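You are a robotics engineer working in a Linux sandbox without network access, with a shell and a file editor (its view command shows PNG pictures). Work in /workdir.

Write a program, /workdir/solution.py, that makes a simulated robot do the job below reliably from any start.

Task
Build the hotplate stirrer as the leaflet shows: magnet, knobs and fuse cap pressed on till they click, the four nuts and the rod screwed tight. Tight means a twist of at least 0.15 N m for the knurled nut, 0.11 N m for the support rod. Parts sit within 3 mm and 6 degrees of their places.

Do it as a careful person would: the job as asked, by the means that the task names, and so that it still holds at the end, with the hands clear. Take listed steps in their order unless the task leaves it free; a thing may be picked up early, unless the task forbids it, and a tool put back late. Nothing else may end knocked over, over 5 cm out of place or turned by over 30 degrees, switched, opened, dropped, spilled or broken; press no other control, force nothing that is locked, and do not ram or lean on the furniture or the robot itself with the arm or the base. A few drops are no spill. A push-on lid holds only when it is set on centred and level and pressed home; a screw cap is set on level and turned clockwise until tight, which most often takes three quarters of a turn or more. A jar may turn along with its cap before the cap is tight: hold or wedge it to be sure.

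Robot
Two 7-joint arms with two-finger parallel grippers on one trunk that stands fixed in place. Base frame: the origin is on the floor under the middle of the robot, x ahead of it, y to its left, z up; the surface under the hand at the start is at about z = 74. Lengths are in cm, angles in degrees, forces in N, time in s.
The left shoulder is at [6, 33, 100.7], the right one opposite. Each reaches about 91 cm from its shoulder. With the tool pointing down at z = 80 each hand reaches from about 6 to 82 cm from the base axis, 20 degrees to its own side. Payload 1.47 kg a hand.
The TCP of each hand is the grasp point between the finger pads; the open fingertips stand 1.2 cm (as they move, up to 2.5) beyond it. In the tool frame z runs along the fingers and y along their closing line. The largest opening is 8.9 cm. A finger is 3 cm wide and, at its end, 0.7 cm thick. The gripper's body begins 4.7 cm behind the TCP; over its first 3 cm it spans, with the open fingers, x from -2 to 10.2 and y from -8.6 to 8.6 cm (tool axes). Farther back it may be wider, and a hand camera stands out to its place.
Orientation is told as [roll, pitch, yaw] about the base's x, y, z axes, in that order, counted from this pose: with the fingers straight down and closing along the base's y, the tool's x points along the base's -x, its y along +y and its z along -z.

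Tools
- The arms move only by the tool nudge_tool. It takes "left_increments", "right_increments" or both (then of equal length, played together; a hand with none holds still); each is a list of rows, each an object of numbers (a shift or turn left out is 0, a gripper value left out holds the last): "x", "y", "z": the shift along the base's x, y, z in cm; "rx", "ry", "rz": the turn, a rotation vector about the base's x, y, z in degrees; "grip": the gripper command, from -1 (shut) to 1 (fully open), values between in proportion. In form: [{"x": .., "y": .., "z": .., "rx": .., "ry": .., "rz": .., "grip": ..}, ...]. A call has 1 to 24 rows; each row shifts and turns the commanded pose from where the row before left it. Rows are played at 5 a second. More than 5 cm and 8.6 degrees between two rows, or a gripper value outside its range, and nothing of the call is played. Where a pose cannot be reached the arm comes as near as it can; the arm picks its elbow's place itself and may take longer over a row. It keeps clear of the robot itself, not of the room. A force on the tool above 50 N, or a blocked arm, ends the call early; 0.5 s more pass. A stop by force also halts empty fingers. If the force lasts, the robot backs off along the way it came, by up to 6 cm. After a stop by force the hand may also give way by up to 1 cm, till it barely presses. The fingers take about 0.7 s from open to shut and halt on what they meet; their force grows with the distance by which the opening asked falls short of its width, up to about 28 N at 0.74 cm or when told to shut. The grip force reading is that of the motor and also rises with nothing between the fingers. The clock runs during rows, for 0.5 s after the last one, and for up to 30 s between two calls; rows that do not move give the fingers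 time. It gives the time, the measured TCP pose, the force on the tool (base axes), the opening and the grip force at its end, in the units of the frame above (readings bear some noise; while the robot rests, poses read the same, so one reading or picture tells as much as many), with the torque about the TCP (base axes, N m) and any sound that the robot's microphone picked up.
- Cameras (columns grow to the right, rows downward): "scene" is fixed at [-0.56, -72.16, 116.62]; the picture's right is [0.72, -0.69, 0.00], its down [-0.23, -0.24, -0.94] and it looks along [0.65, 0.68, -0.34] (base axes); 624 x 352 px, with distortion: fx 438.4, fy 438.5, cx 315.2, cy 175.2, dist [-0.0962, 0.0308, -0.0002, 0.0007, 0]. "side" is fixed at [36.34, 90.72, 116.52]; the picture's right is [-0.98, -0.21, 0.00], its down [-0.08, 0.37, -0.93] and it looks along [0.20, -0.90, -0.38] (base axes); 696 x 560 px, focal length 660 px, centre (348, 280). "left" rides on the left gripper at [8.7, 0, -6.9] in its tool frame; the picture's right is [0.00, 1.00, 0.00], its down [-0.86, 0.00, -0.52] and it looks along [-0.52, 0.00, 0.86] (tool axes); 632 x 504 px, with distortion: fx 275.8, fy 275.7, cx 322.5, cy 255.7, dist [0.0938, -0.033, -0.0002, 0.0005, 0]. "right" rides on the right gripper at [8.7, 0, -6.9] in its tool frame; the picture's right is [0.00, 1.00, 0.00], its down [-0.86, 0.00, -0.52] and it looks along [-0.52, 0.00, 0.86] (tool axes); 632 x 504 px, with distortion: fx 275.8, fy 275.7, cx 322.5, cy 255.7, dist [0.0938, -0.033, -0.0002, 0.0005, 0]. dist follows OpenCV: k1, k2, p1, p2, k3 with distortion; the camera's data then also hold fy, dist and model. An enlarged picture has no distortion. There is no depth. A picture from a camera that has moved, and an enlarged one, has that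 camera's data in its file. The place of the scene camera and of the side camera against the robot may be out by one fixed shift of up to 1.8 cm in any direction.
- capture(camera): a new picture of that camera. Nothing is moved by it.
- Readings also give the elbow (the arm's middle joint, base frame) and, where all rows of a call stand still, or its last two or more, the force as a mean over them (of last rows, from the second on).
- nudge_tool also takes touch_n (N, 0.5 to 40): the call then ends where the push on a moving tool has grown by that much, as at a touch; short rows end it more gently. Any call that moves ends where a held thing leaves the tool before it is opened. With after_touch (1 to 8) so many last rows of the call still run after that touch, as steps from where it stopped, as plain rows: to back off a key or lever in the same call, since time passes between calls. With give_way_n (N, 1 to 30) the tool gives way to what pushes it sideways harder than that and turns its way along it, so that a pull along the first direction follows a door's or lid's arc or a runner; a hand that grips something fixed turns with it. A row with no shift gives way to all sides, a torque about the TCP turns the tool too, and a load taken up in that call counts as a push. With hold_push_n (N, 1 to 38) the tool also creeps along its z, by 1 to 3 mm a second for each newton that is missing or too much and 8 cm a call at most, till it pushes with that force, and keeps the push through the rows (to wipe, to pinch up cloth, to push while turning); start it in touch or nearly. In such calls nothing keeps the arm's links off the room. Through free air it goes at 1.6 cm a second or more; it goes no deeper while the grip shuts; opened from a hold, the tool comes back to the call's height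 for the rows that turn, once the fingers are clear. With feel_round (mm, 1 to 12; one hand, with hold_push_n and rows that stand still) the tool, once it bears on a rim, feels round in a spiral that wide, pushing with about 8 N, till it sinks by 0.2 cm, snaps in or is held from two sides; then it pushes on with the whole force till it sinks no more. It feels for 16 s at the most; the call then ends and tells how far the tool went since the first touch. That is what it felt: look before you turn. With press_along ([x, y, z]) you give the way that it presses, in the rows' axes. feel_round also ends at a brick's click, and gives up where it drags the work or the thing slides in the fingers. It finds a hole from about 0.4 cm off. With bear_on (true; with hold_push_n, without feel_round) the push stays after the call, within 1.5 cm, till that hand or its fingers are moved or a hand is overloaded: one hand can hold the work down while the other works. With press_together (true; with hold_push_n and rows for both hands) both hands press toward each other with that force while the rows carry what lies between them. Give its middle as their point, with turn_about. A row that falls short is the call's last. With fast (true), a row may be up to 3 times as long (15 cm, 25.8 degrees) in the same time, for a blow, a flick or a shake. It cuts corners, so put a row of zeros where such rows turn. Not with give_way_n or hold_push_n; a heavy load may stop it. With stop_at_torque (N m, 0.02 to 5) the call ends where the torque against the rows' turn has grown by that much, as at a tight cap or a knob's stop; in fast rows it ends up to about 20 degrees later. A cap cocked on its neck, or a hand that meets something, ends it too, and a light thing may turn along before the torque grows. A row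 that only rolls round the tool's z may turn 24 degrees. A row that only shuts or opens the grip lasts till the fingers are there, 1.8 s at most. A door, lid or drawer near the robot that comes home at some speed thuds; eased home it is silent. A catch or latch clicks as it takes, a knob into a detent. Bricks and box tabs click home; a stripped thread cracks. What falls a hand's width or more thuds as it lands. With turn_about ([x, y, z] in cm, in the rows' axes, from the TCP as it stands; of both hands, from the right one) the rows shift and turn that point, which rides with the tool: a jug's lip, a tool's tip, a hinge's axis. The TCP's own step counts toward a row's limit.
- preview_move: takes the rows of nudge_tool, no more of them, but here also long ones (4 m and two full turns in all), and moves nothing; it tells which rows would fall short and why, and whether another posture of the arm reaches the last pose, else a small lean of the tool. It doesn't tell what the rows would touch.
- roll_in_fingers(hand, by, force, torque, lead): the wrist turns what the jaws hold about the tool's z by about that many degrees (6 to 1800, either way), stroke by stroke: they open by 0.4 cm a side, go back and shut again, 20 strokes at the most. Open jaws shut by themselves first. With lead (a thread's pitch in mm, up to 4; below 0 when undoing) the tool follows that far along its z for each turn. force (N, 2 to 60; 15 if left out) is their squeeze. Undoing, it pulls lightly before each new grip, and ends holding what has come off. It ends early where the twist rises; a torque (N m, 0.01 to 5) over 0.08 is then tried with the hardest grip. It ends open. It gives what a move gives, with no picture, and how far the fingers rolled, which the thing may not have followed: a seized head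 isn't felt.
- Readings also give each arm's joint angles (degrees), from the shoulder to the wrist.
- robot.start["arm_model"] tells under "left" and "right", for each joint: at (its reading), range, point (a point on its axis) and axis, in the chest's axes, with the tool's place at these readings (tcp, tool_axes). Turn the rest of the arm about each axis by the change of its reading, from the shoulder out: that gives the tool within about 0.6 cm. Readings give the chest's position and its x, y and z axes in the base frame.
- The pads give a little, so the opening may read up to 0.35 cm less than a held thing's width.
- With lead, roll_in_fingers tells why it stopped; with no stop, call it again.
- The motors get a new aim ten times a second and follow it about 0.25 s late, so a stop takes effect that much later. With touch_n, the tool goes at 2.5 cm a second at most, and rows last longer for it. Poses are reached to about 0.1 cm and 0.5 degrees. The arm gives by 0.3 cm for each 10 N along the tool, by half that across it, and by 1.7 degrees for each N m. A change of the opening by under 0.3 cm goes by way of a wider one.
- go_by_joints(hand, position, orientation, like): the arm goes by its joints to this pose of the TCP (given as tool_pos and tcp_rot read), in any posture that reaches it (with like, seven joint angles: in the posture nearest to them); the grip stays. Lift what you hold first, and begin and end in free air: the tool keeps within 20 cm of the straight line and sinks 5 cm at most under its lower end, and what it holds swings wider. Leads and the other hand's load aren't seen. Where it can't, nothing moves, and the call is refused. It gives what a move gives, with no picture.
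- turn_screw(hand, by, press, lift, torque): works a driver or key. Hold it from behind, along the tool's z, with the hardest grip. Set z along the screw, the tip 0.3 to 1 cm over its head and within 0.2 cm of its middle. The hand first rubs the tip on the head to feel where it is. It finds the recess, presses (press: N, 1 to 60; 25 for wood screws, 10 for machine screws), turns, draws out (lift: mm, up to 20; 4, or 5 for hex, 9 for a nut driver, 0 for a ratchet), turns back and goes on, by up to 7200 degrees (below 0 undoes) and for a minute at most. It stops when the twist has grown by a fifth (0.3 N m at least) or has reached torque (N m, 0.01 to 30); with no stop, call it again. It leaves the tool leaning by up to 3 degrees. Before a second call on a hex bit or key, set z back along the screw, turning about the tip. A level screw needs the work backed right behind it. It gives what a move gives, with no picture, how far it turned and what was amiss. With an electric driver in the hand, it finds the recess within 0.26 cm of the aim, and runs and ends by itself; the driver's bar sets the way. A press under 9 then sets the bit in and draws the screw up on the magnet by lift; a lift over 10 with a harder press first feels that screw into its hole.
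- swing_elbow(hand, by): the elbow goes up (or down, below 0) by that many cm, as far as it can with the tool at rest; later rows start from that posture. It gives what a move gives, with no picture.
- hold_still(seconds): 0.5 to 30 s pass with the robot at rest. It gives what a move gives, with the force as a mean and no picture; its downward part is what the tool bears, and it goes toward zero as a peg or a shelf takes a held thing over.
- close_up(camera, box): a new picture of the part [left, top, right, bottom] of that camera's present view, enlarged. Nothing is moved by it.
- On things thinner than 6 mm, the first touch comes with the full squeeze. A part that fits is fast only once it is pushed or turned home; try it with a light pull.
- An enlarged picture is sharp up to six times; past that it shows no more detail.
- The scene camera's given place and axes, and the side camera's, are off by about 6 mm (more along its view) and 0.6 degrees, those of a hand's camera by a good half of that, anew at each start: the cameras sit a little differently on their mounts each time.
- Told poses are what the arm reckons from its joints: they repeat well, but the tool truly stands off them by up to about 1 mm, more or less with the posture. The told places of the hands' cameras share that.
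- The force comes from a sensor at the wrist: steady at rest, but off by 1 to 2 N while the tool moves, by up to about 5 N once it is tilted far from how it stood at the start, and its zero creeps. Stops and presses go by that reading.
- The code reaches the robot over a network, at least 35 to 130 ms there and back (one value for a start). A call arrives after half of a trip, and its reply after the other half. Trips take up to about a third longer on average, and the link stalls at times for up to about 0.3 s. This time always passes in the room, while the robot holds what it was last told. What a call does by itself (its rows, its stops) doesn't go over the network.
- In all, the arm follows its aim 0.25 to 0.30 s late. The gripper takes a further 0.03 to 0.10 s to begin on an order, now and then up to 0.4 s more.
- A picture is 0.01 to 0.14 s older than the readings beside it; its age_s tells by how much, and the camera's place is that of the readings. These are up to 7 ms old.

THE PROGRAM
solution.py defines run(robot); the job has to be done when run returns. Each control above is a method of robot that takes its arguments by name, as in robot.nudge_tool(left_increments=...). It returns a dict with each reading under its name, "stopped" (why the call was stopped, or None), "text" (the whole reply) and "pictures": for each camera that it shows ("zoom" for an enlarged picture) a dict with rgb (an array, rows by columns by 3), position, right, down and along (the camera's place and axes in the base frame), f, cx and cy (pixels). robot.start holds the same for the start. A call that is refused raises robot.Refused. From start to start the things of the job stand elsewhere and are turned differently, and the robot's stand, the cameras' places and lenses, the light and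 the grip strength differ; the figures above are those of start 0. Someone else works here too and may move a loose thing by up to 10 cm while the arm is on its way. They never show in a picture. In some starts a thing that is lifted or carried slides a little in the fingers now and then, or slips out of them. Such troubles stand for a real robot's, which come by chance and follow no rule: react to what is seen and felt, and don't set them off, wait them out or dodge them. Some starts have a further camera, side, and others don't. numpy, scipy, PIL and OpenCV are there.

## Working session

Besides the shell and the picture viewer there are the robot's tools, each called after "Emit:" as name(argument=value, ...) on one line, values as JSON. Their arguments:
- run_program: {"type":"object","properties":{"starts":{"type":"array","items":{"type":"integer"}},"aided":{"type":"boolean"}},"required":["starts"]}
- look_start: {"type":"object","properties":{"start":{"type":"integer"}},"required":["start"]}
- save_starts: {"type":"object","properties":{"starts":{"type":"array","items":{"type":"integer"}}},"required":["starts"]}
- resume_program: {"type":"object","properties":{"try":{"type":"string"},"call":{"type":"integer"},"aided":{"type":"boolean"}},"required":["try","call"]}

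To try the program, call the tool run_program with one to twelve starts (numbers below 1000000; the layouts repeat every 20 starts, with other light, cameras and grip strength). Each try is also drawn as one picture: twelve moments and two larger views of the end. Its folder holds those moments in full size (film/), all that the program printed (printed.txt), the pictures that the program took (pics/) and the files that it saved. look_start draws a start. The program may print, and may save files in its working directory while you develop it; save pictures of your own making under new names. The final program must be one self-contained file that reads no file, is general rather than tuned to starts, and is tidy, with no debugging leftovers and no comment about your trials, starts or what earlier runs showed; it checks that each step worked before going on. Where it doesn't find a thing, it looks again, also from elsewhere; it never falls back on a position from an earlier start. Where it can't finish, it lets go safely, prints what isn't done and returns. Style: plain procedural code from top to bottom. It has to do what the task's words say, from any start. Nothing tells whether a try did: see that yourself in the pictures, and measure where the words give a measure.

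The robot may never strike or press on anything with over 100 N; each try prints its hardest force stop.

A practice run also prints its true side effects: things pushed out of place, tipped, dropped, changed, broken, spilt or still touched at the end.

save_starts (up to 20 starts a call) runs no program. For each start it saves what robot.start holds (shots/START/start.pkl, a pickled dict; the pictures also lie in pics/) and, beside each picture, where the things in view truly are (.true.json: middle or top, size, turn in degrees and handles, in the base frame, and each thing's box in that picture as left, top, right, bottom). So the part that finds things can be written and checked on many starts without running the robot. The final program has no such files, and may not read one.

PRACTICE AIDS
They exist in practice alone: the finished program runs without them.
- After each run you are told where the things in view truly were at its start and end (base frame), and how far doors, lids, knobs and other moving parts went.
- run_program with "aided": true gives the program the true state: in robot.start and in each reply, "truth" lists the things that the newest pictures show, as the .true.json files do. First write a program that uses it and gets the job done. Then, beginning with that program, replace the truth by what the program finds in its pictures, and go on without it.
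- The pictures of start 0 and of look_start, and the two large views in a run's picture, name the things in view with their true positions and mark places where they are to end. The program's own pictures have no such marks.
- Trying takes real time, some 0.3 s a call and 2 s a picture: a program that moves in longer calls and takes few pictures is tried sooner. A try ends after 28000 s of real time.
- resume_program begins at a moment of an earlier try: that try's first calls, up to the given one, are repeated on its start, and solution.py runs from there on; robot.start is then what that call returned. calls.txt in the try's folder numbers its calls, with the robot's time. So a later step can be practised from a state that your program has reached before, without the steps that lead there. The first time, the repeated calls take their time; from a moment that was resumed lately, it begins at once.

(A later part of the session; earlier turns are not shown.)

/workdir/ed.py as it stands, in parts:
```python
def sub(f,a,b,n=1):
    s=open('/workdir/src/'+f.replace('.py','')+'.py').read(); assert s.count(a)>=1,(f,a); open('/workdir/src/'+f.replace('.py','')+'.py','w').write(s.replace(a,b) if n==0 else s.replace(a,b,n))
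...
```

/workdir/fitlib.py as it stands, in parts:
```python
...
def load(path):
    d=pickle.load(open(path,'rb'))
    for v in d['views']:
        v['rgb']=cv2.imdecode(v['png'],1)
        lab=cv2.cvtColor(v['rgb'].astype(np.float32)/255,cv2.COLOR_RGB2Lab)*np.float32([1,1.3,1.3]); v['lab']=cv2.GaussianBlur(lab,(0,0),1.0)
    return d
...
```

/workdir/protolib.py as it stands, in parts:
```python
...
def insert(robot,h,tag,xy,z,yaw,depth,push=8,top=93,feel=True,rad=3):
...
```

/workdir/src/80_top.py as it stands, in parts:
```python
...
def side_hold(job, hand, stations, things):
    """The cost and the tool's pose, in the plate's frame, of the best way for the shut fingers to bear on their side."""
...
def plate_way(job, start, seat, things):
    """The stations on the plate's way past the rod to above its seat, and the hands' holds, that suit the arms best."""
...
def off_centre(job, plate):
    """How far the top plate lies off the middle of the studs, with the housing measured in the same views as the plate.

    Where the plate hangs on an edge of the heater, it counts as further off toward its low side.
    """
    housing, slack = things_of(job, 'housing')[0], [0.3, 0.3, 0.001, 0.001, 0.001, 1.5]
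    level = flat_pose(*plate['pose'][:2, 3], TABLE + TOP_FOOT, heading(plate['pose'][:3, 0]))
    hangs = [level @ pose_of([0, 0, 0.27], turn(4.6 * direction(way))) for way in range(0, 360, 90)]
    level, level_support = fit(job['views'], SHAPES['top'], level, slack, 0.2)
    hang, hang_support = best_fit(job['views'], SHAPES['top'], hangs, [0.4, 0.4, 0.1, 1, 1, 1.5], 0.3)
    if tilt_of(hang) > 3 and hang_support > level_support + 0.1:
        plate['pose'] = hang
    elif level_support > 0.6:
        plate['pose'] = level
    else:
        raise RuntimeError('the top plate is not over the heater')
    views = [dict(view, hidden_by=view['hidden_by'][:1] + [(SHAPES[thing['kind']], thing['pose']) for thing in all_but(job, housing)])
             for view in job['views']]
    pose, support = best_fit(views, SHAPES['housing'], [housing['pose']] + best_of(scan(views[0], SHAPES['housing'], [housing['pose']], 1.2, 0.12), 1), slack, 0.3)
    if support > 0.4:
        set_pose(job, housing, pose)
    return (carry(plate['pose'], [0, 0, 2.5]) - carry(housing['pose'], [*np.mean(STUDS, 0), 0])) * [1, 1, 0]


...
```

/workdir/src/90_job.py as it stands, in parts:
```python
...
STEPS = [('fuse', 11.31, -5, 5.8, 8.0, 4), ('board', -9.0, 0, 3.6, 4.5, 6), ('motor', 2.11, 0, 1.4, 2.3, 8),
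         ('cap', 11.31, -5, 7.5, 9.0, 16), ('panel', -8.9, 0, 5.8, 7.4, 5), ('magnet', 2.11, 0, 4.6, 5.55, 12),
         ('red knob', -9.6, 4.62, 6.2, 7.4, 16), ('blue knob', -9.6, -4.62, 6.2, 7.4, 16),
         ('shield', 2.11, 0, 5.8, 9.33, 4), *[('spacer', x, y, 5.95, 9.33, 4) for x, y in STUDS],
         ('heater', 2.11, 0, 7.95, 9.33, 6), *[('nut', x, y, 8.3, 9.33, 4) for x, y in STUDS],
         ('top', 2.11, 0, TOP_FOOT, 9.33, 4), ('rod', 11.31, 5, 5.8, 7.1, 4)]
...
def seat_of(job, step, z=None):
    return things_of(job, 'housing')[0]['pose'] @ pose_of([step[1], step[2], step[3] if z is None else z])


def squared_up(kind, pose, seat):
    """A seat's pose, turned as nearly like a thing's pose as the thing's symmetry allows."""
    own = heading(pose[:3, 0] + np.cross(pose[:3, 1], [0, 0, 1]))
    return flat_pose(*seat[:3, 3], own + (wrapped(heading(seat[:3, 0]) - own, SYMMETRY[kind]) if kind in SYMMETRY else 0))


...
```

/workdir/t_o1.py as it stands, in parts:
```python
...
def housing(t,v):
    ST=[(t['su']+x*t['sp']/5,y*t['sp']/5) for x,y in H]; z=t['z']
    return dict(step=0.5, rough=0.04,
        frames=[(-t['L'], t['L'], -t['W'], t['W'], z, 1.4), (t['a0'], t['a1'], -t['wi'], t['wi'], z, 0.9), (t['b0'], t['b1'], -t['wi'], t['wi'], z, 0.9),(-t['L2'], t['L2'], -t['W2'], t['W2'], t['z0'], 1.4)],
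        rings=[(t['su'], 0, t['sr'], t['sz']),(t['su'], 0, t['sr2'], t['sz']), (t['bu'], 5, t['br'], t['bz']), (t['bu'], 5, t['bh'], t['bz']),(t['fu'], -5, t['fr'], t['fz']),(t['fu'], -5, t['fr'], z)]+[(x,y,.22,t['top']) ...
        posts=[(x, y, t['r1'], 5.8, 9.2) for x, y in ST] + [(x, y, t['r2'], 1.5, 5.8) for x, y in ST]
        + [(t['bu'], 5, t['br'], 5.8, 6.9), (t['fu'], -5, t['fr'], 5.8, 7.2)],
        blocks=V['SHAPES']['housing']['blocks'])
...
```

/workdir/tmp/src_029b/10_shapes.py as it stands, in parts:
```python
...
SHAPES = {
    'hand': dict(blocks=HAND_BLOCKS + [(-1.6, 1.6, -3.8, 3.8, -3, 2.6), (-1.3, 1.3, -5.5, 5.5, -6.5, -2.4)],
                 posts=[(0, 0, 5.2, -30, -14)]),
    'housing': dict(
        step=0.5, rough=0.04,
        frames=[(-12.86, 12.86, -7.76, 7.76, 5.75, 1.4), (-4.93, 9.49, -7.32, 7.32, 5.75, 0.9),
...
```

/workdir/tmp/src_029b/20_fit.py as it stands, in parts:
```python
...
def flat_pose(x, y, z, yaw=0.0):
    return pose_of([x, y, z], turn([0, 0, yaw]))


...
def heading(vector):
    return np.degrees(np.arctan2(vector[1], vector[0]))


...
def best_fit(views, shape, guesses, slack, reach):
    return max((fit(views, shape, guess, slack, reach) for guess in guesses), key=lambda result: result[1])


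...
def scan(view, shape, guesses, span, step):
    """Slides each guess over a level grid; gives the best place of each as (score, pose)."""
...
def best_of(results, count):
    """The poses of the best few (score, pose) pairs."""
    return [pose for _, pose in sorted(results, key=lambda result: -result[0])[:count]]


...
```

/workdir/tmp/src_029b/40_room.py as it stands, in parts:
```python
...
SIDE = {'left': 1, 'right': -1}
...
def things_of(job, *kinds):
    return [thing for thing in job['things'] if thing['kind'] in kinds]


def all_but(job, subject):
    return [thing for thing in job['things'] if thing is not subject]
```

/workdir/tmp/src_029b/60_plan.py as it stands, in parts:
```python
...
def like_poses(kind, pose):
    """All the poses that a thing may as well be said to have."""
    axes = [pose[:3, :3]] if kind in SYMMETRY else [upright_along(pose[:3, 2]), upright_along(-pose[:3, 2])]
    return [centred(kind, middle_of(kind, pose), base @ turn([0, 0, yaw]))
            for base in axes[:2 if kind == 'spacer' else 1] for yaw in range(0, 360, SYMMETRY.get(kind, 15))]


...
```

```bash
cd /workdir && cat src/50_move.py; cat dev_shim.py
```

```text
# ---------------------------------------------------------------- moving and looking

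def note(job, reply):
    """Keeps the readings of a reply, and whether the last click heard was one that holds."""
    job['read'].update({name: value for name, value in reply.items() if name.startswith(('left_', 'right_'))})
    for sound in re.findall(r'snap|pop', ' '.join(line for line in reply['text'].split('\n') if line.startswith('heard'))):
        job['clicked'] = sound == 'snap'
    return reply


def tool_of(job, hand):
    axes = Rotation.from_euler('xyz', job['read'][hand + '_tcp_rot'], degrees=True).as_matrix() @ DOWN
    return pose_of(job['read'][hand + '_tool_pos'], axes)


def width_of(job, hand):
    return float(np.clip(job['read'][hand + '_width'], 0, 8.88))


def grip_row(width):
    return {'grip': float(np.clip(width / 4.44 - 1, -1, 1))}


def held_by(job, hand):
    return job['held'] if job['held'] and job['held']['hand'] == hand else None


def let_fall(job, thing):
    """Notes that a thing has fallen, and lies somewhere round the place below."""
    points = surface(SHAPES[thing['kind']], 1.0, 0)
    while room_at(all_but(job, thing), carry(thing['pose'], points[:, :3]), points[:, 3]).min() > 0.3:
        thing['pose'] = shifted(thing['pose'], [0, 0, -0.25])
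    thing['fallen'] = True


def play(job, hand, rows, **options):
    """Plays any number of rows. Tells whether they were stopped, and raises where a carried thing is lost."""
    held = held_by(job, hand)
    for done in range(0, len(rows), 24):
        reply = note(job, job['robot'].nudge_tool(**{hand + '_increments': rows[done:done + 24]}, **options))
        if held:
            held['thing']['pose'] = tool_of(job, hand) @ held['pose']
            if width_of(job, hand) < held['width'] - 0.3 or 'left the tool' in (reply['stopped'] or ''):
                job['held'] = None
                let_fall(job, held['thing'])
                raise RuntimeError(f"the {held['thing']['kind']} has left the fingers")
        if reply['stopped']:
            return True
    return False


def rows_along(poses):
    steps = [np.r_[b[:3, 3] - a[:3, 3], turn_vector(b[:3, :3] @ a[:3, :3].T)] for a, b in zip(poses, poses[1:])]
    return [dict(zip(('x', 'y', 'z', 'rx', 'ry', 'rz'), map(float, step))) for step in steps]


def between(start, goal, step, angle=8.0, roll=None):
    """The poses on the straight way to a goal. The tool rolls about its z by the amount nearest to the given one."""
    swing = np.cross(start[:3, 2], goal[:3, 2])
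    swing = swing / (np.linalg.norm(swing) + 1e-9) * np.degrees(np.arccos(np.clip(start[:3, 2] @ goal[:3, 2], -1, 1)))
    least = heading((turn(swing) @ start[:3, :3]).T @ goal[:3, 0])
    roll = least if roll is None else roll + wrapped(least - roll)
    shift = goal[:3, 3] - start[:3, 3]
    count = int(max(1, np.ceil(np.linalg.norm(shift) / step), np.ceil(np.hypot(roll, np.linalg.norm(swing)) / angle)))
    return [pose_of(start[:3, 3] + share * shift, turn(share * swing) @ start[:3, :3] @ turn([0, 0, share * roll]))
            for share in np.arange(1, count + 1) / count]


def move_to(job, hand, goal, step=2.0, angle=6.0, **options):
    start = tool_of(job, hand)
    return play(job, hand, rows_along([start] + between(start, goal, step, angle)), **options)


def shift_by(job, hand, shift, step=2.0, **options):
    count = int(np.clip(np.ceil(np.linalg.norm(shift) / step), 1, 24))
    return play(job, hand, [dict(zip('xyz', map(float, np.array(shift) / count)))] * count, **options)


def settle(job, hand, goal, point=(0, 0, 0)):
    """Brings the tool to a pose, and a point of its frame above all, as nearly as the arm can."""
    for _ in range(3):
        tool = tool_of(job, hand)
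        if np.linalg.norm(carry(tool, point) - carry(goal, point)) < 0.06 and off_by(tool, goal) < 0.13:
            break
        move_to(job, hand, goal)


def within_reach(job, hand, tool):
    """A pose, drawn in toward the shoulder as far as the arm's length asks."""
    for _ in range(3):
        inward = (job['shoulder'][hand] - wrist_of(job, hand, tool)) * [1, 1, 0]
        lack = np.linalg.norm(job['shoulder'][hand] - wrist_of(job, hand, tool)) - ARM_LENGTH + 0.8
        tool = shifted(tool, max(lack, 0) * inward / np.linalg.norm(inward))
    return tool


def off_by(pose, goal):
    """How far a pose is off its goal; a degree counts as 2 mm."""
    return np.linalg.norm(pose[:3, 3] - goal[:3, 3]) + 0.2 * np.linalg.norm(turn_vector(pose[:3, :3] @ goal[:3, :3].T))


def wound_now(job, hand):
    """The hand's present winding. It lies beyond 0 or 360 where the elbow is swung to make up for it."""
    last_joint = job['read'][hand + '_joint angles'][6] + 180
    return last_joint + wrapped(winding(job, hand, tool_of(job, hand)) - last_joint)


def route(job, hand, goal, width, roll):
    """The legs of a free way to a pose: straight, or else up and across, and then down, at the lowest clear height."""
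    start, held = tool_of(job, hand), held_by(job, hand)
    points = np.vstack([hand_points(opening) for opening in {width_of(job, hand), width}])
    if held:
        load = surface(SHAPES[held['thing']['kind']], 1.0, 0.2)
        points = np.vstack([points, np.column_stack([carry(held['pose'], load[:, :3]), load[:, 3]])])
    things = all_but(job, held and held['thing']) + [dict(kind='hand', pose=tool_of(job, OTHER[hand]))]
    # A wide swing of the tool may throw the arm off its way, so that is done well over the things.
    lowest = 93 if start[:3, 2] @ goal[:3, 2] < 0.85 else 0
    for height in [lowest] + list(np.arange(max(start[2, 3], goal[2, 3], lowest), 116, 2.5)):
        up, over = [shifted(end, [0, 0, max(0, height - end[2, 3])]) for end in (start, goal)]
        across = [within_reach(job, hand, pose) for pose in between(up, over, 3.0, 7.5, roll)]
        if all(arm_room(job, hand, pose, points, things).min() > 1.0 for pose in across[:None if height else -1]):
            break
    rise = [within_reach(job, hand, pose) for pose in between(start, up, 3.0)] if up[2, 3] > start[2, 3] else []
    if over[2, 3] <= goal[2, 3]:
        return [rise + rise[-1:] + across + [goal]]
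    return [rise + rise[-1:] + across, [within_reach(job, hand, pose) for pose in between(over, goal, 2.5)] + [goal]]


def follow(job, hand, poses, width=None):
    """Moves through some poses. Tells whether the tool got to the last one."""
    rows = rows_along([tool_of(job, hand)] + poses)
    if width is not None:
        rows[min(2, len(rows) - 1)].update(grip_row(width))
    if play(job, hand, rows):
        raise RuntimeError(f'the {hand} arm met something')
    return off_by(tool_of(job, hand), poses[-1]) < 1.0


def cramped(job, hand):
    """Whether the shoulder has turned over, or the elbow has sunk to one side."""
    joints, tool = job['read'][hand + '_joint angles'], tool_of(job, hand)
    inward = -SIDE[hand] * heading(tool[:3, 3] - job['shoulder'][hand])
    return abs(joints[0] - inward) > 80 or (abs(joints[4]) > 80 and tilt_of(tool) > 150)


def rest_pose(job, hand, outward=25.0, wound=100.0, height=104.0):
    place = job['shoulder'][hand] * [1, 1, 0] + 56 * direction(SIDE[hand] * outward) + [0, 0, height]
    return pointing_down(job, hand, place, wound)


def ease(job, hand, goal):
    """Rises over all things, and swings the arm into its plain posture, elbow on top, on the way to a goal."""
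    held, tool = held_by(job, hand), tool_of(job, hand)
    tops = [carry(thing['pose'], [0, 0, BOUNDS[thing['kind']][5]])[2] for thing in all_but(job, held and held['thing'])
            if thing['kind'] in COUNTS]
    height = max([96] + tops) + 8 if not held else max(104, max(tops) + 6 + np.linalg.norm(held['pose'][:3, 3]))
    if tool[2, 3] < height - 1:
        follow(job, hand, [within_reach(job, hand, pose) for pose in between(tool, shifted(tool, [0, 0, height - tool[2, 3]]), 3.0)])
    outward, wound = SIDE[hand] * heading(goal[:3, 3] - job['shoulder'][hand]), np.clip(winding(job, hand, goal), 15, 345)
    poses = [rest_pose(job, hand, angle, wound, height) for angle in (outward, outward / 2 + 12, 25)]
    for pose in [pose for pose in poses[:2] if gap(pose[:3, 3], tool_of(job, OTHER[hand])[:3, 3]) > 35] + poses[2:]:
        orientation = Rotation.from_matrix(pose[:3, :3] @ DOWN).as_euler('xyz', degrees=True).tolist()
        like = np.array([-SIDE[hand] * heading(pose[:3, 3] - job['shoulder'][hand]), 20, 0, 85, 0, 75, wound - 180]).tolist()
        with suppress(job['robot'].Refused):
            return note(job, job['robot'].go_by_joints(hand=hand, position=pose[:3, 3].tolist(), orientation=orientation, like=like))
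    with suppress(job['robot'].Refused):
        note(job, job['robot'].swing_elbow(hand=hand, by=20))


def travel(job, hand, goal, width=None):
    """Goes to a pose through free air, and sets the opening on the way."""
    for again in (False, True):
        if again or cramped(job, hand):
            ease(job, hand, goal)
        roll = SIDE[hand] * (wound_now(job, hand) - winding(job, hand, goal))
        legs = route(job, hand, goal, width or width_of(job, hand), roll)
        if all(follow(job, hand, leg, width) and (again or not cramped(job, hand)) for leg in legs):
            return
    raise RuntimeError(f'the {hand} arm did not get to {goal[:3, 3].round()}')


def park(job, hand):
    goal = rest_pose(job, hand, wound=np.clip(wound_now(job, hand), 30, 330))
    if gap(tool_of(job, hand)[:3, 3], goal[:3, 3]) > 3:
        travel(job, hand, goal)


def take_turn(job, hand):
    """Gets the other hand out of this one's way."""
    job['hand'] = OTHER[hand]
    park(job, OTHER[hand])
    job['hand'] = hand


def look(job, hand, middle=None, radius=None, subject=None):
    """A view from a hand's camera: all of it, or enlarged round a point. It knows what may hide the subject."""
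    lens = job['lens'][hand]
    size = np.array(lens['rgb'].shape[1::-1], float)
    centre, half = size / 2, size / 2
    if middle is not None:
        seen = local(tool_of(job, hand) @ job['camera'][hand] @ job['camera_error'][hand], middle)
        flat = seen[:2] / max(seen[2], 1.0)
        half = half * np.clip(2 * lens['f'] * radius / max(seen[2], 1.0) / size[1], 1 / 6, 1)
        centre = np.clip(lens['f'] * flat * (1 + lens['dist'][0] * min(flat @ flat, 1)) + [lens['cx'], lens['cy']], half, size - half)
    box = np.clip(np.r_[centre - half, centre + half].round(), 0, np.r_[size, size])
    picture = note(job, job['robot'].close_up(camera=hand, box=[int(edge) for edge in box]))['pictures']['zoom']
    view = make_view(picture, job['camera_error'][hand])
    view['tool'] = make_view(picture)['camera'] @ np.linalg.inv(job['camera'][hand])
    own = dict(blocks=finger_shape(width_of(job, hand))['blocks'] + HAND_BLOCKS[:2])
    near = [thing for thing in all_but(job, subject) if middle is None or gap(thing['pose'][:3, 3], middle) < radius + 16]
    view['hidden_by'] = [(own, view['tool'])] + [(SHAPES[thing['kind']], thing['pose']) for thing in near
                                                 if not thing['kind'].endswith('mat')]
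    return view


def viewpoints(job, hand, thing, distance):
    """Two free tool poses from which the hand's camera sees a thing well, and from different sides."""
    middle = middle_of(thing['kind'], thing['pose'])
    bounds = BOUNDS[thing['kind']]
    marks = carry(thing['pose'], [[0.7 * x, 0.7 * y, 0.3 + 0.6 * z] for x in bounds[:2] for y in bounds[2:4] for z in bounds[4:]])
    others = [other for other in all_but(job, thing) if gap(other['pose'][:3, 3], middle) < 22 and other['pose'][2, 3] < middle[2] + 9]
    options = []
    for lean, back, wound in product((0, 25, 50), (0, 7, 14), range(20 + 10 * (job['setbacks'] % 3), 341, 30)):
        tool = pointing_down(job, hand, middle, wound, lean) @ pose_of([0, 0, -distance - back])
        if spare_reach(job, hand, tool) > 2:
            eye = (tool @ job['camera'][hand])[:3, 3]
            hidden = np.any([behind(SHAPES[other['kind']], other['pose'], marks, eye, 0.1) for other in others] or [[False]], 0)
            options.append((lean / 30 + back / 7 + 4 * hidden.mean(), wound, eye, tool))
    points, chosen = hand_points(width_of(job, hand)), []
    last_wound, last_eye = wound_now(job, hand), np.zeros(3)
    for _ in range(2):
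        for _, wound, eye, tool in sorted(options, key=lambda option: option[0] + abs(option[1] - last_wound) / 200):
            if np.linalg.norm(eye - last_eye) > 7 and arm_room(job, hand, tool, points, job['things']).min() > 1.2:
                chosen.append(tool)
                last_wound, last_eye = wound, eye
                break
    return chosen


# ======== development shim (not part of the final program)
import time as _time, pickle as _pickle, os as _os, sys as _sys
np.set_printoptions(precision=2, suppress=True, linewidth=220)
_T0 = _time.time(); _D = dict(calls=0, t=0.0, n=0, log=open('trace.txt', 'w'), truth={})
_NAME = {'housing':'hotplate housing','top':'white top plate','board':'circuit board','panel':'control panel','motor':'stirrer motor','magnet':'ring magnet','red knob':'red knob','blue knob':'blue knob','cap':'fuse cap','spacer':'ceramic spacer','shield':'heat shield','heater':'heater plate','fuse':'fuse'}
def _log(*a):
    print('[%d %.0f %.0f]' % (_D['calls'], _D['t'], _time.time() - _T0), *a, file=_D['log'], flush=True)
class _Robot:
    def __init__(self, robot): self.r = robot; self.start = robot.start; self.Refused = robot.Refused
    def __getattr__(self, name):
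        def call(**kw):
            try: reply = getattr(self.r, name)(**kw)
            except self.r.Refused as e:
                _log('REFUSED', name, e); raise
            if reply.get('time_s', 0) > CAP: raise KeyError('robot time cap')
            _D['calls'] += 1; _D['t'] = reply.get('time_s', _D['t'])
            if 'truth' in reply: _D['truth'] = reply['truth']
            extra = [l[:170] for l in reply['text'].split('\n') if not l.startswith(('left', 'right', 'time', 'chest', 'stopped', 'stops so'))]
            if name != 'close_up':
                hs = [h for h in ('left', 'right') if h + '_increments' in kw or kw.get('hand') == h]
                n = len(kw.get(hs[0] + '_increments', [])) if hs else 0
                opts = {k: (np.round(v, 1).tolist() if isinstance(v, list) else v) for k, v in kw.items() if not k.endswith('increments') and k not in ('press_along', 'like')}
                _log('   .', name[:5], n, opts or '', *['%s %s %s F%s T%s w%.2f/%.0f q%s' % (h[0], reply[h + '_tool_pos'], reply[h + '_tcp_rot'], reply.get(h + '_mean force', reply[h + '_ft_force']), reply[h + '_torque'], reply[h + '_width'], reply[h + '_finger_force'], [round(q) for q in reply[h + '_joint angles']]) for h in hs], (reply['stopped'] or '')[:90], extra or '')
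            return reply
        return call
def _pp(kind, pose):
    return '%s yaw %.1f tilt %.1f' % (middle_of(kind, pose), heading(pose[:3, 0]), tilt_of(pose))
def _kind(shape): return next((k for k, s in SHAPES.items() if s is shape), None)
def _draw(view, shape, pose):
    im = (255 * (view['rgb'] / 255.) ** .7).astype(np.uint8)
    P, N, _ = visible_edges(view, shape, pose)
    if len(P) >= 3:
        off, cl = nearest_edges(view, P, N, shape['rough']); px, sc = project(view, P)
        for p, o, c, s in zip(px, off, cl, sc):
            cv2.circle(im, tuple(int(v) for v in np.round(p * 8)), 11, (0, 255, 0) if c > .5 and abs(o) < 1.3 * max(shape['rough'], .8 / s) else (255, 0, 255), -1, cv2.LINE_AA, 3)
    return cv2.resize(im, (474, 378), interpolation=cv2.INTER_AREA)
def _report(tag, views, kind, guess, pose, support, extra=None):
    _D['n'] += 1
    tr = [t for t in _D['truth'] if t['name'] == _NAME.get(kind)]
    tr = min(tr, key=lambda t: gap(t['centre'], middle_of(kind, pose))) if tr else None
    _log(tag, '#%d' % _D['n'], kind, _pp(kind, pose), 'support %.2f' % support, 'moved', middle_of(kind, pose) - guess, ('TRUE %s %.0f T%.0f' % (tr['centre'], wrapped(tr['yaw'] + 90), tr['tilt'])) if tr else '')
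    _os.makedirs('fits', exist_ok=True)
    cv2.imwrite('fits/%03d_%s_%s.jpg' % (_D['n'], tag, kind.replace(' ', '')), np.hstack([_draw(v, SHAPES[kind], pose) for v in views])[..., ::-1])
    slim = [dict({k: v[k] for k in ('camera', 'f', 'centre', 'hidden_by', 'tool')}, png=cv2.imencode('.jpg', v['rgb'], [cv2.IMWRITE_JPEG_QUALITY, 96])[1]) for v in views]
    _pickle.dump(dict(tag=tag, kind=kind, views=slim, guess=guess, pose=pose, support=support, truth=tr, extra=extra), open('fits/%03d.pkl' % _D['n'], 'wb'))
_fit, _measure = fit, measure
def fit(views, shape, guess, slack, reach=0.3, axes=np.eye(3)):
    pose, support = _fit(views, shape, guess, slack, reach, axes); who = _sys._getframe(1).f_code.co_name
    if who in ('check_hold', 'seen_home', 'lower_plate', 'track_housing', 'off_centre'):
        _report(who, views, _kind(shape), middle_of(_kind(shape), guess), pose, support, (guess, slack, reach, axes))
    return pose, support
_best_fit = best_fit
def best_fit(views, shape, guesses, slack, reach):
    pose, support = _best_fit(views, shape, guesses, slack, reach)
    if _sys._getframe(1).f_code.co_name == 'track_housing':
        _log('   other', _pp('housing', pose), 'support %.2f' % support)
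    return pose, support
def measure(views, kind, middle, span):
    pose, support = _measure(views, kind, middle, span)
    if _sys._getframe(1).f_code.co_name == 'inspect': _report('inspect', views, kind, middle, pose, support)
    return pose, support
def _wrap(name, after=None):
    inner = globals()[name]
    def outer(job, *a, **k):
        t0 = _time.process_time()
        if not after: _log(name, *[x['kind'] if isinstance(x, dict) and 'kind' in x else x for x in a if isinstance(x, (str, tuple)) or (isinstance(x, dict) and 'kind' in x)])
        try: out = inner(job, *a, **k)
        except Exception as e:
            if name in ('build_in', 'set_housing', 'recover'): _log('TROUBLE in', name, repr(e))
            raise
        if after: _log(name, after(job, out, *a), 'cpu %.1f' % (_time.process_time() - t0))
        return out
    globals()[name] = outer
for _n in ('pick', 'lift', 'put_in', 'set_down', 'let_go', 'screw_down', 'press_home', 'recover', 'build_in', 'set_housing', 'carry_top', 'ease', 'set_aside', 'tighten_nut', 'tighten_rod', 'nudge_top', 'forget'): _wrap(_n)
_wrap('off_centre', lambda job, out, *a: out)
_wrap('plan', lambda job, m, *a: m and '%s cost %.1f lean %.0f drop %.2f take %s w%.0f put %s w%.0f' % (m['hand'], m['cost'], 180 - tilt_of(m['grasp']['pose']), m['grasp']['drop'], m['take'][:3, 3], winding(job, m['hand'], m['take']), m['put'][:3, 3], winding(job, m['hand'], m['put'])))
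_wrap('survey', lambda job, out: ' '.join('%s(%.0f,%.0f)' % (t['kind'], *t['pose'][:2, 3]) for t in job['things'] if 'seat' not in t) + ' calibrated %s' % job['calibrated'])
_wrap('housing_place', lambda job, out: out[:2, 3] - things_of(job, 'housing')[0]['pose'][:2, 3])
_wrap('helping_pose', lambda job, out, *a: '%s z%s x%s' % (out[:3, 3], out[:3, 2], out[:3, 0]))
_wrap('free_windings', lambda job, out, *a: out)
_wrap('plate_way', lambda job, out, *a: ' '.join('%s %s z%s x%s' % (h, o[:3, 3], o[:3, 2], o[:3, 0]) for h, o in out[1].items()))
_persevere, _new_job, _run = persevere, new_job, run
def persevere(job, step):
    _pickle.dump({k: v for k, v in job.items() if k not in ('robot', 'views')}, open('job_%03d_%s.pkl' % (_D['calls'], step[0].replace(' ', '')), 'wb'))
    _persevere(job, step)
    _log('DONE', step[0])
def new_job(robot):
    if not RESUME: return _new_job(robot)
    job = _pickle.load(open(RESUME, 'rb')); job['robot'] = robot; note(job, robot.start); return job
def run(robot):
    global STEPS
    STEPS = pick_steps(robot, STEPS)
    try: _run(_Robot(robot))
    finally: print('robot time %.0f, real %.0f, cpu %.0f, calls %d, MB %d' % (_D['t'], _time.time() - _T0, _time.process_time(), _D['calls'], __import__('resource').getrusage(0).ru_maxrss / 1024))
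```

```bash
cd /workdir && cat ed.py && cat tmp/t_surv.py | head -40 && ls runs/029_start1002/*.pkl && sed -n 1,294p src/20_fit.py | grep -n "def \|\"\"\"" 
```

```text
def sub(f,a,b,n=1):
    s=open('/workdir/src/'+f.replace('.py','')+'.py').read(); assert s.count(a)>=1,(f,a); open('/workdir/src/'+f.replace('.py','')+'.py','w').write(s.replace(a,b) if n==0 else s.replace(a,b,n))
def cut(f,start,end,new):
    s=open('/workdir/src/'+f.replace('.py','')+'.py').read(); i=s.index(start); j=s.index(end,i) if end else len(s); open('/workdir/src/'+f.replace('.py','')+'.py','w').write(s[:i]+new+s[j:])
import sys,json; sys.path.insert(0,'/workdir')
from fitlib import *
from PIL import Image
run=sys.argv[1]; P=np.array(eval(sys.argv[2])); 
ims=[];vs=[]
for f in sorted(glob.glob('runs/%s/pics/*_zoom.json'%run)):
    j=json.load(open(f))
    if j['f']>300 or j['position'][2]<104: continue
    j['rgb']=np.array(Image.open(f[:-4]+'png').convert('RGB'))
    v=make_view(j); px,s=project(v,P)
    if in_picture(v,px,10) and int(f.split('/')[-1][:3])>=int(sys.argv[3]):
        x,y=px.astype(int); c=cv2.copyMakeBorder(v['rgb'],40,40,40,40,0)[y:y+80,x:x+80]
        c=cv2.resize(c,(240,240),interpolation=cv2.INTER_CUBIC); cv2.putText(c,f.split('/')[-1][:3],(3,20),0,.7,(255,0,0),2); ims.append(c)
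while len(ims)%6: ims.append(ims[0]*0)
cv2.imwrite('tmp/a.png',np.vstack([np.hstack(ims[i:i+6]) for i in range(0,min(24,len(ims)),6)])[...,::-1])
runs/029_start1002/job_000_fuse.pkl
runs/029_start1002/job_085_board.pkl
runs/029_start1002/job_113_motor.pkl
runs/029_start1002/job_139_cap.pkl
runs/029_start1002/job_180_panel.pkl
runs/029_start1002/job_204_magnet.pkl
runs/029_start1002/job_229_redknob.pkl
runs/029_start1002/job_250_blueknob.pkl
runs/029_start1002/job_296_shield.pkl
runs/029_start1002/job_326_spacer.pkl
runs/029_start1002/job_353_spacer.pkl
runs/029_start1002/job_374_spacer.pkl
runs/029_start1002/job_398_spacer.pkl
runs/029_start1002/job_420_heater.pkl
runs/029_start1002/job_443_nut.pkl
runs/029_start1002/job_530_nut.pkl
runs/029_start1002/job_591_nut.pkl
runs/029_start1002/job_662_nut.pkl
runs/029_start1002/job_742_top.pkl
runs/029_start1002/job_857_rod.pkl
4:def turn(vector):
5:    """Rotation matrix of a rotation vector."""
9:def turn_vector(matrix):
13:def pose_of(position, axes=np.eye(3)):
19:def flat_pose(x, y, z, yaw=0.0):
23:def shifted(pose, shift):
27:def carry(pose, points):
28:    """Points given in the frame of a pose, in the base frame."""
32:def local(pose, points):
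33:    """Points of the base frame, in the frame of a pose."""
37:def heading(vector):
41:def direction(angle):
45:def tilt_of(pose):
49:def wrapped(angle, period=360.0):
53:def gap(a, b):
54:    """Distance of two points, seen from above."""
58:def middle_of(kind, pose):
62:def centred(kind, middle, axes):
63:    """The pose of a thing with these axes whose middle is at the given point."""
67:def upright_along(axis):
68:    """Axes with z along the given one and y level."""
74:def make_view(picture, mount_error=np.eye(4)):
75:    """A picture with its camera's pose, corrected by how the camera really sits."""
84:def project(view, points):
85:    """Pixels of points, and the pixels that a cm spans there."""
91:def on_level(view, pixels, z):
92:    """Where the rays through pixels meet the level z."""
99:def sample(image, pixels):
100:    """Image values at a two-dimensional array of pixels."""
104:def in_picture(view, pixels, border=3):
109:def behind(shape, pose, points, eye, margin):
110:    """Which points the solids of a shape, grown by a margin, hide from the eye."""
131:def outline(shape, eye):
132:    """Points and tangents along all the edges of a shape, for an eye given in the shape's frame."""
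156:def visible_edges(view, shape, pose):
157:    """The edge points of a shape that a view can show, in the base frame, with their normals in the picture."""
170:def nearest_edges(view, points, normals, reach):
171:    """For each point, how far along its normal the likeliest edge lies (cm), and how clear that edge is (0 to 1)."""
189:def edge_pulls(view, shape, pose, reach):
190:    """The edge points that a view shows; along what, how far and how surely it pulls each; and which lie on an edge."""
202:def fit(views, shape, guess, slack, reach=0.3, axes=np.eye(3)):
203:    """Moves a shape onto the edges in the views. Gives its pose, and the share of its edges that were found.
206:    """
219:def best_fit(views, shape, guesses, slack, reach):
223:def fit_with_camera(views, shape, pose, certainty):
224:    """Fits a level shape of known height together with the camera's seat on its hand, which the views then take on.
227:    """
246:def edge_field(view, blur):
247:    """The direction of the edges at each pixel, as a doubled angle, smeared over some pixels."""
255:def scan(view, shape, guesses, span, step):
256:    """Slides each guess over a level grid; gives the best place of each as (score, pose)."""
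276:def best_of(results, count):
277:    """The poses of the best few (score, pose) pairs."""
281:def scan_together(views, shape, guesses, span, step):
282:    """Scans every view, and sets each guess where the rays to its best places meet."""
```

```bash
cd /workdir && python3 - <<'E'
from ed import *
sub('80_top', """    pose, support = best_fit(views, SHAPES['housing'], [housing['pose']] + best_of(scan(views[0], SHAPES['housing'], [housing['pose']], 1.2, 0.12), 1), slack, 0.3)
""", """    guesses = [housing['pose']] + best_of(scan(views[0], SHAPES['housing'], [housing['pose']], 1.2, 0.12), 1)
    pose, support = best_fit(views, SHAPES['housing'], guesses, slack, 0.3)
""")
E
cat src/*.py > tmp/lib_now.py
cat > tmp/t_way.py <<'E'
import sys, glob, pickle, time
sys.path.insert(0,'tmp')
from lib_now import *
np.set_printoptions(precision=2, suppress=True, linewidth=220)
for f in sorted(glob.glob('runs/029_*/job_*_top.pkl'))+sorted(glob.glob('runs/028_*/job_*_top.pkl')):
    job=pickle.load(open(f,'rb'))
    plate=things_of(job,'top')[0]
    step=STEPS[18]
    seat=seat_of(job,step)
    start=min(like_poses('top', plate['pose']), key=lambda pose: abs(heading(pose[:3, 0])))
    seat=squared_up('top',start,seat)
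    t=time.time()
    try:
        st,holds=plate_way(job,start,seat,all_but(job,plate))
        print(f[5:19], len(st), ' '.join('%s %s z%s'%(h[0],o[:3,3],o[:3,2]) for h,o in holds.items()), '%.1fs'%(time.time()-t), end=' | ')
    except RuntimeError as e: print(f, e, end=' | ')
    out=[]
    for pose in sorted(like_poses('top', seat), key=lambda pose: (heading(pose[:3, 1]) + 45) % 360):
        faces = {hand: pose @ flat_pose(0, 0, 0, 90 - 90 * side) for hand, side in SIDE.items()}
        holds = {hand: side_hold(job, hand, [faces[hand]] * 2, all_but(job, plate)) for hand in SIDE}
        out.append('%.0f:%.1f/%.1f'%(heading(pose[:3,1]),holds['left'][0],holds['right'][0]))
    print(*out, flush=True)
E
timeout 500 python3 tmp/t_way.py
```

```text
029_start1000/ 32 l [0.   8.39 2.56] z[ 0.   -0.14 -0.99] r [-0.57 -8.17  2.67] z[ 0.34  0.   -0.94] 2.2s | 1:0.2/0.2 91:0.1/0.4 -179:0.3/0.4 -89:0.3/0.1
029_start1002/ 33 l [0.   8.39 2.56] z[ 0.   -0.14 -0.99] r [-0.42 -8.58  2.25] z[ 0.33  0.28 -0.9 ] 2.0s | -2:0.2/0.2 88:0.1/0.3 178:0.2/0.3 -92:0.2/0.1
029_start1003/ 35 l [0.   8.17 2.77] z[ 0.  0. -1.] r [-0.16 -8.75  2.02] z[ 0.16  0.42 -0.89] 1.8s | 1:0.2/0.5 91:0.3/1.5 -179:0.2/1.3 -89:0.2/0.5
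029_start1004/ 31 l [0.   8.39 2.56] z[ 0.   -0.14 -0.99] r [-0.   -8.17  2.77] z[ 0.  0. -1.] 2.0s | -0:0.2/0.2 90:0.1/0.4 180:0.8/0.4 -90:0.8/0.1
029_start1007/ 33 l [-0.25  8.39  2.54] z[ 0.17 -0.14 -0.98] r [-0.21 -8.58  2.31] z[ 0.17  0.28 -0.95] 2.0s | 1:1.8/0.2 91:0.1/0.1 -179:0.5/0.2 -89:1.9/0.1
029_start1009/ 33 l [0.   8.17 2.77] z[ 0.  0. -1.] r [-0.21 -8.58  2.31] z[ 0.17  0.28 -0.95] 1.7s | 2:0.2/0.2 92:0.4/0.7 -178:0.1/0.4 -88:0.2/0.1
029_start1010/ 33 l [0.   8.17 2.77] z[ 0.  0. -1.] r [-0.   -8.39  2.56] z[ 0.    0.14 -0.99] 1.8s | 1:0.4/0.2 91:0.4/0.4 -179:0.9/0.2 -89:1.2/0.1
029_start1012/ 31 l [0.   8.39 2.56] z[ 0.   -0.14 -0.99] r [-0.   -8.17  2.77] z[ 0.  0. -1.] 1.7s | 1:0.2/0.2 91:0.1/0.5 -179:0.9/0.5 -89:0.9/0.1
029_start1013/ 35 l [0.   8.39 2.56] z[ 0.   -0.14 -0.99] r [-0.73 -8.39  2.36] z[ 0.5   0.14 -0.86] 1.9s | 4:0.4/0.2 94:0.1/0.2 -176:0.4/0.2 -86:0.4/0.1
029_start1017/ 34 l [0.   8.39 2.56] z[ 0.   -0.14 -0.99] r [-0.   -8.39  2.56] z[ 0.    0.14 -0.99] 1.6s | -4:0.4/0.2 86:0.1/0.2 176:0.8/0.1 -94:0.9/0.1
029_start1019/ 32 l [0.   8.17 2.77] z[ 0.  0. -1.] r [-0.16 -8.75  2.02] z[ 0.16  0.42 -0.89] 1.8s | -5:0.3/0.4 85:0.4/0.5 175:0.2/0.2 -95:0.2/0.1
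```

```bash
cd /workdir && sed -n 246,294p src/20_fit.py && sed -n 1,95p src/10_shapes.py
```

```text
def edge_field(view, blur):
    """The direction of the edges at each pixel, as a doubled angle, smeared over some pixels."""
    lab = cv2.GaussianBlur(view['lab'], (0, 0), max(0.5, blur / 3))
    dx, dy = cv2.Sobel(lab, -1, 1, 0, scale=0.125), cv2.Sobel(lab, -1, 0, 1, scale=0.125)
    xx, yy, xy = (dx * dx).sum(2), (dy * dy).sum(2), (dx * dy).sum(2)
    field = np.dstack([xx - yy, 2 * xy]) / (xx + yy + 0.5)[..., None]
    return cv2.GaussianBlur(field, (0, 0), blur)


def scan(view, shape, guesses, span, step):
    """Slides each guess over a level grid; gives the best place of each as (score, pose)."""
    scale = project(view, guesses[0][:3, 3])[1]
    field = edge_field(view, max(0.7, 0.5 * step * scale))
    ticks = np.arange(-span, span + step / 2, step)
    shifts = np.array([[x, y, 0] for x in ticks for y in ticks])
    results = []
    for guess in guesses:
        points, normals, _ = visible_edges(view, shape, guess)
        if len(points) < 10:
            results.append((0.0, guess))
            continue
        few = slice(None, None, 1 + len(points) // 200)
        points, normals = points[few], normals[few]
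        pixels = project(view, points + shifts[:, None])[0]
        doubled = np.column_stack([normals[:, 0] ** 2 - normals[:, 1] ** 2, 2 * normals[:, 0] * normals[:, 1]])
        scores = ((sample(field, pixels) * doubled).sum(2) * in_picture(view, pixels)).mean(1)
        results.append((scores.max(), shifted(guess, shifts[scores.argmax()])))
    return results


def best_of(results, count):
    """The poses of the best few (score, pose) pairs."""
    return [pose for _, pose in sorted(results, key=lambda result: -result[0])[:count]]


def scan_together(views, shape, guesses, span, step):
    """Scans every view, and sets each guess where the rays to its best places meet."""
    middle = np.array([0, 0, bounds_of(shape)[5] / 2])
    results = []
    for guess, found in zip(guesses, zip(*[scan(view, shape, guesses, span, step) for view in views])):
        matrix = np.diag([0, 0, 0.002])
        vector = matrix @ carry(guess, middle)
        for view, (_, pose) in zip(views, found):
            ray = carry(pose, middle) - view['camera'][:3, 3]
            across = np.eye(3) - np.outer(ray, ray) / (ray @ ray)
            matrix, vector = matrix + across, vector + across @ carry(pose, middle)
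        shift = np.linalg.solve(matrix, vector) - carry(guess, middle)
        results.append((np.mean([score for score, _ in found]), shifted(guess, shift)))
    return results

# ---------------------------------------------------------------- shapes
# A shape stands on its origin, with z up. Its edges are rings (x, y, radius, z), frames (x0, x1, y0, y1, z, corner),
# lines (two ends) and the sides of its posts. Its solids are posts (x, y, radius, z0, z1) and blocks (x0 ... z1).
# step is the spacing of the points along its edges, rough how far the real edges may stray from them.
# The x of the housing, the board and the panel points to the stirrer's rear.

TABLE = 74.0
MAT = 0.6
HOLES = [(5.0, 5.0), (5.0, -5.0), (-5.0, 5.0), (-5.0, -5.0)]
STUDS = [(2.11 + x, y) for x, y in HOLES]
# The gripper's body, the box on its back and its camera, in the tool frame.
HAND_BLOCKS = [(-2, 2.2, -4.6, 4.6, -7.7, -4.7), (-3, 3, -4.6, 4.6, -14, -7.7), (-5, -3, -2.5, 2.5, -11.5, -7.3),
               (3, 6, -2, 2, -10.5, -7.5), (6, 10.2, -2.3, 2.3, -10, -5.9)]
SHAPES = {
    'hand': dict(blocks=HAND_BLOCKS + [(-1.6, 1.6, -3.8, 3.8, -3, 2.6), (-1.3, 1.3, -5.5, 5.5, -6.5, -2.4)],
                 posts=[(0, 0, 5.2, -30, -14)]),
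    'housing': dict(
        step=0.5, rough=0.04,
        frames=[(-12.86, 12.86, -7.76, 7.76, 5.75, 1.4), (-4.93, 9.49, -7.32, 7.32, 5.75, 0.9),
                (-12.33, -5.48, -7.32, 7.32, 5.75, 0.9)],
        rings=[(2.11, 0, 2.58, 2.29), (2.11, 0, 2.28, 2.29), (11.31, 5, 1.19, 7.1), (11.31, 5, 0.41, 7.1)]
        + [(x, y, 0.24, 9.32) for x, y in STUDS],
        posts=[(x, y, 0.3, 5.8, 9.3) for x, y in STUDS] + [(x, y, 0.88, 1.5, 5.8) for x, y in STUDS]
        + [(11.31, 5, 1.19, 5.8, 7.1), (11.31, -5, 1.07, 5.8, 7.3), (11.31, -5, 0.6, 7.3, 8.0)],
        blocks=[(-12.4, 12.4, 7.32, 7.76, 0, 5.72), (-12.4, 12.4, -7.76, -7.32, 0, 5.72),
                (-12.86, -12.33, -7.3, 7.3, 0, 5.72), (9.49, 12.86, -7.3, 7.3, 0, 5.72),
                (-5.48, -4.93, -7.3, 7.3, 0, 5.72), (-12.4, 12.4, -7.3, 7.3, 0, 1.4)]),
    'spacer': dict(
        step=0.12, rough=0.025, posts=[(0, 0, 0.8, 0, 2.0)],
        rings=[(0, 0, 0.8, 0.08), (0, 0, 0.78, 1.96), (0, 0, 0.35, 0.07), (0, 0, 0.35, 1.93)]),
    'nut': dict(
        step=0.12, rough=0.05, posts=[(0, 0, 1.08, 0, 1.0)],
        rings=[(0, 0, 1.03, 0.04), (0, 0, 1.03, 0.96), (0, 0, 0.33, 0.02), (0, 0, 0.33, 0.98)]),
    'red knob': dict(step=0.12, rough=0.07, posts=[(0, 0, 1.47, 0, 1.78)], rings=[(0, 0, 1.43, 0), (0, 0, 1.46, 1.75)]),
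    'cap': dict(step=0.1, rough=0.06, posts=[(0, 0, 1.03, 0, 2.0)], rings=[(0, 0, 1.0, 0), (0, 0, 1.02, 1.97)]),
    'magnet': dict(
        step=0.2, rough=0.03, posts=[(0, 0, 2.39, 0, 1.0)],
        rings=[(0, 0, 2.39, 0), (0, 0, 2.39, 1.0), (0, 0, 1.08, 1.0), (0, 0, 0.42, 1.0)]),
    'motor': dict(
        step=0.2, rough=0.03, posts=[(0, 0, 2.19, 0, 2.85), (0, 0, 0.25, 3.1, 4.1)],
        rings=[(0, 0, 2.19, z) for z in (0.2, 0.79, 2.18, 2.82)] + [(0, 0, 1.99, 3.03), (0, 0, 0.61, 3.11)]),
    'fuse': dict(step=0.06, rough=0.02, posts=[(0, 0, 0.31, 1.2, 3.15)], rings=[(0, 0, 0.24, 3.2), (0, 0, 0.31, 2.54)]),
    'rod': dict(
        step=0.3, rough=0.03, posts=[(0, 0, 0.5, 2.9, 21.1), (0, 0, 1.1, 1.3, 2.85)],
        rings=[(0, 0, 0.41, 21.2), (0, 0, 1.06, 2.9), (0, 0, 1.1, 1.3)]),
    'board': dict(
        step=0.3, rough=0.035,
        frames=[(-2.8, 2.8, -6.5, 6.5, 0.16, 0.4), (-0.885, 0.885, -1.78, 1.78, 1.98, 0.1), (1.55, 2.4, 2.2, 3.4, 1.0, 0.05)]
        + [(-1.29, 0.09, y - 0.69, y + 0.69, 1.15, 0.1) for y in (-4.62, 4.62)],
        rings=[(1.8, -5.57, 0.25, 0.16), (1.8, 5.57, 0.25, 0.16)],
        posts=[(-0.6, -4.62, 0.29, 1.15, 3.77), (-0.6, 4.62, 0.29, 1.15, 3.77)],
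        blocks=[(-2.8, 2.8, -6.5, 6.5, 0, 0.16), (-0.885, 0.885, -1.78, 1.78, 0.1, 1.98), (1.55, 2.4, 2.2, 3.4, 0.1, 1.0),
                (-1.29, 0.09, -5.31, -3.93, 0.1, 1.15), (-1.29, 0.09, 3.93, 5.31, 0.1, 1.15)]),
    'panel': dict(
        step=0.3, rough=0.035, frames=[(-3.8, 3.8, -7.59, 7.59, 0.33, 0.9), (-1.4, 1.13, -2.09, 2.09, 1.25, 0.2)],
        rings=[(-0.68, y, radius, 0.33) for y in (-4.6, 4.6) for radius in (1.76, 2.24)],
        blocks=[(-3.8, 3.8, -7.59, 7.59, 0, 0.33), (-1.3, 1.1, -2.09, 2.09, 0.3, 1.25)]),
    'shield': dict(
        step=0.4, rough=0.04, frames=[(-6.6, 6.6, -6.6, 6.6, 0.94, 0.3), (-6.6, 6.6, -6.6, 6.6, 0, 0.3)],
        rings=[(x, y, 0.36, 0.13) for x, y in HOLES],
        blocks=[(-6.6, 6.6, -6.6, 6.6, 0, 0.13), (-6.6, -6.45, -6.6, 6.6, 0, 0.94), (6.45, 6.6, -6.6, 6.6, 0, 0.94),
                (-6.6, 6.6, -6.6, -6.45, 0, 0.94), (-6.6, 6.6, 6.45, 6.6, 0, 0.94)]),
    'heater': dict(
        step=0.4, rough=0.04, frames=[(-6.3, 6.3, -6.3, 6.3, 0.34, 0.7)],
        rings=[(x, y, 0.366, 0.34) for x, y in HOLES] + [(0, 0, 0.99, 1.5), (0, 0, 4.19, 0.87), (0, 0, 2.56, 0.93)],
        posts=[(0, 0, 0.99, 0.34, 1.5)], blocks=[(-6.3, 6.3, -6.3, 6.3, 0, 0.34)]),
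    'top': dict(
        step=0.4, rough=0.05, frames=[(-6.79, 6.79, -6.79, 6.79, 2.3, 1.0), (-6.8, 6.8, -6.8, 6.8, 0, 1.0)],
        blocks=[(-6.8, 6.8, -6.8, 6.8, 0, 2.3)]),
    'parts mat': dict(
        step=0.7, rough=0.08,
        frames=[(-16.5, 16.5, -16.5, 16.5, MAT, 1.2), (0.7, 3.7, -12.1, -3.1, 1.4, 0.1), (9.6, 13.6, -11.1, -4.1, 1.4, 0.1)],
        posts=[(-4.9, y, 0.25, MAT, 1.3) for y in (11.9, 5.9, -0.1, -6.1)],
        blocks=[(-16.5, 16.5, -16.5, 16.5, 0, MAT), (0.7, 3.7, -12.1, -3.1, 0, 1.4), (9.6, 13.6, -11.1, -4.1, 0, 1.4)]),
    'plates mat': dict(
        step=0.7, rough=0.08, frames=[(-16.5, 16.5, -16.5, 16.5, MAT, 1.2)],
        posts=[(-4, -4.5, 0.77, MAT, 1.76), (-5.8, -12.5, 1.28, MAT, 1.9)],
        blocks=[(-16.5, 16.5, -16.5, 16.5, 0, MAT), (-12, -5, 5, 12, 0, 2.2), (5, 12, 5, 12, 0, 2.2), (5, 12, -12, -5, 0, 4.1)]),
    'tray': dict(step=0.7, rough=0.1, frames=[(-21.3, 21.3, -7, 7, MAT, 1.2)], blocks=[(-21.3, 21.3, -7, 7, 0, 2.2)]),
    'leaflet': dict(
        step=0.7, rough=0.1, lines=[(0, -21, 0.3, 0, 21, 0.3), (0, -21, 0.3, 15.4, -21, 28), (0, 21, 0.3, 15.4, 21, 28)],
        blocks=[(1.3 * i, 19, -21, 21, 0, 2.4 * (i + 1)) for i in range(13)]),
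}
SHAPES['blue knob'] = SHAPES['red knob']


def bounds_of(shape):
    """The block that holds all the solids of a shape."""
    solids = np.array(shape.get('blocks', []) + [(x - r, x + r, y - r, y + r, z0, z1) for x, y, r, z0, z1 in shape.get('posts', [])])
    return np.where([1, 0, 1, 0, 1, 0], solids.min(0), solids.max(0))


BOUNDS = {kind: bounds_of(shape) for kind, shape in SHAPES.items()}
```

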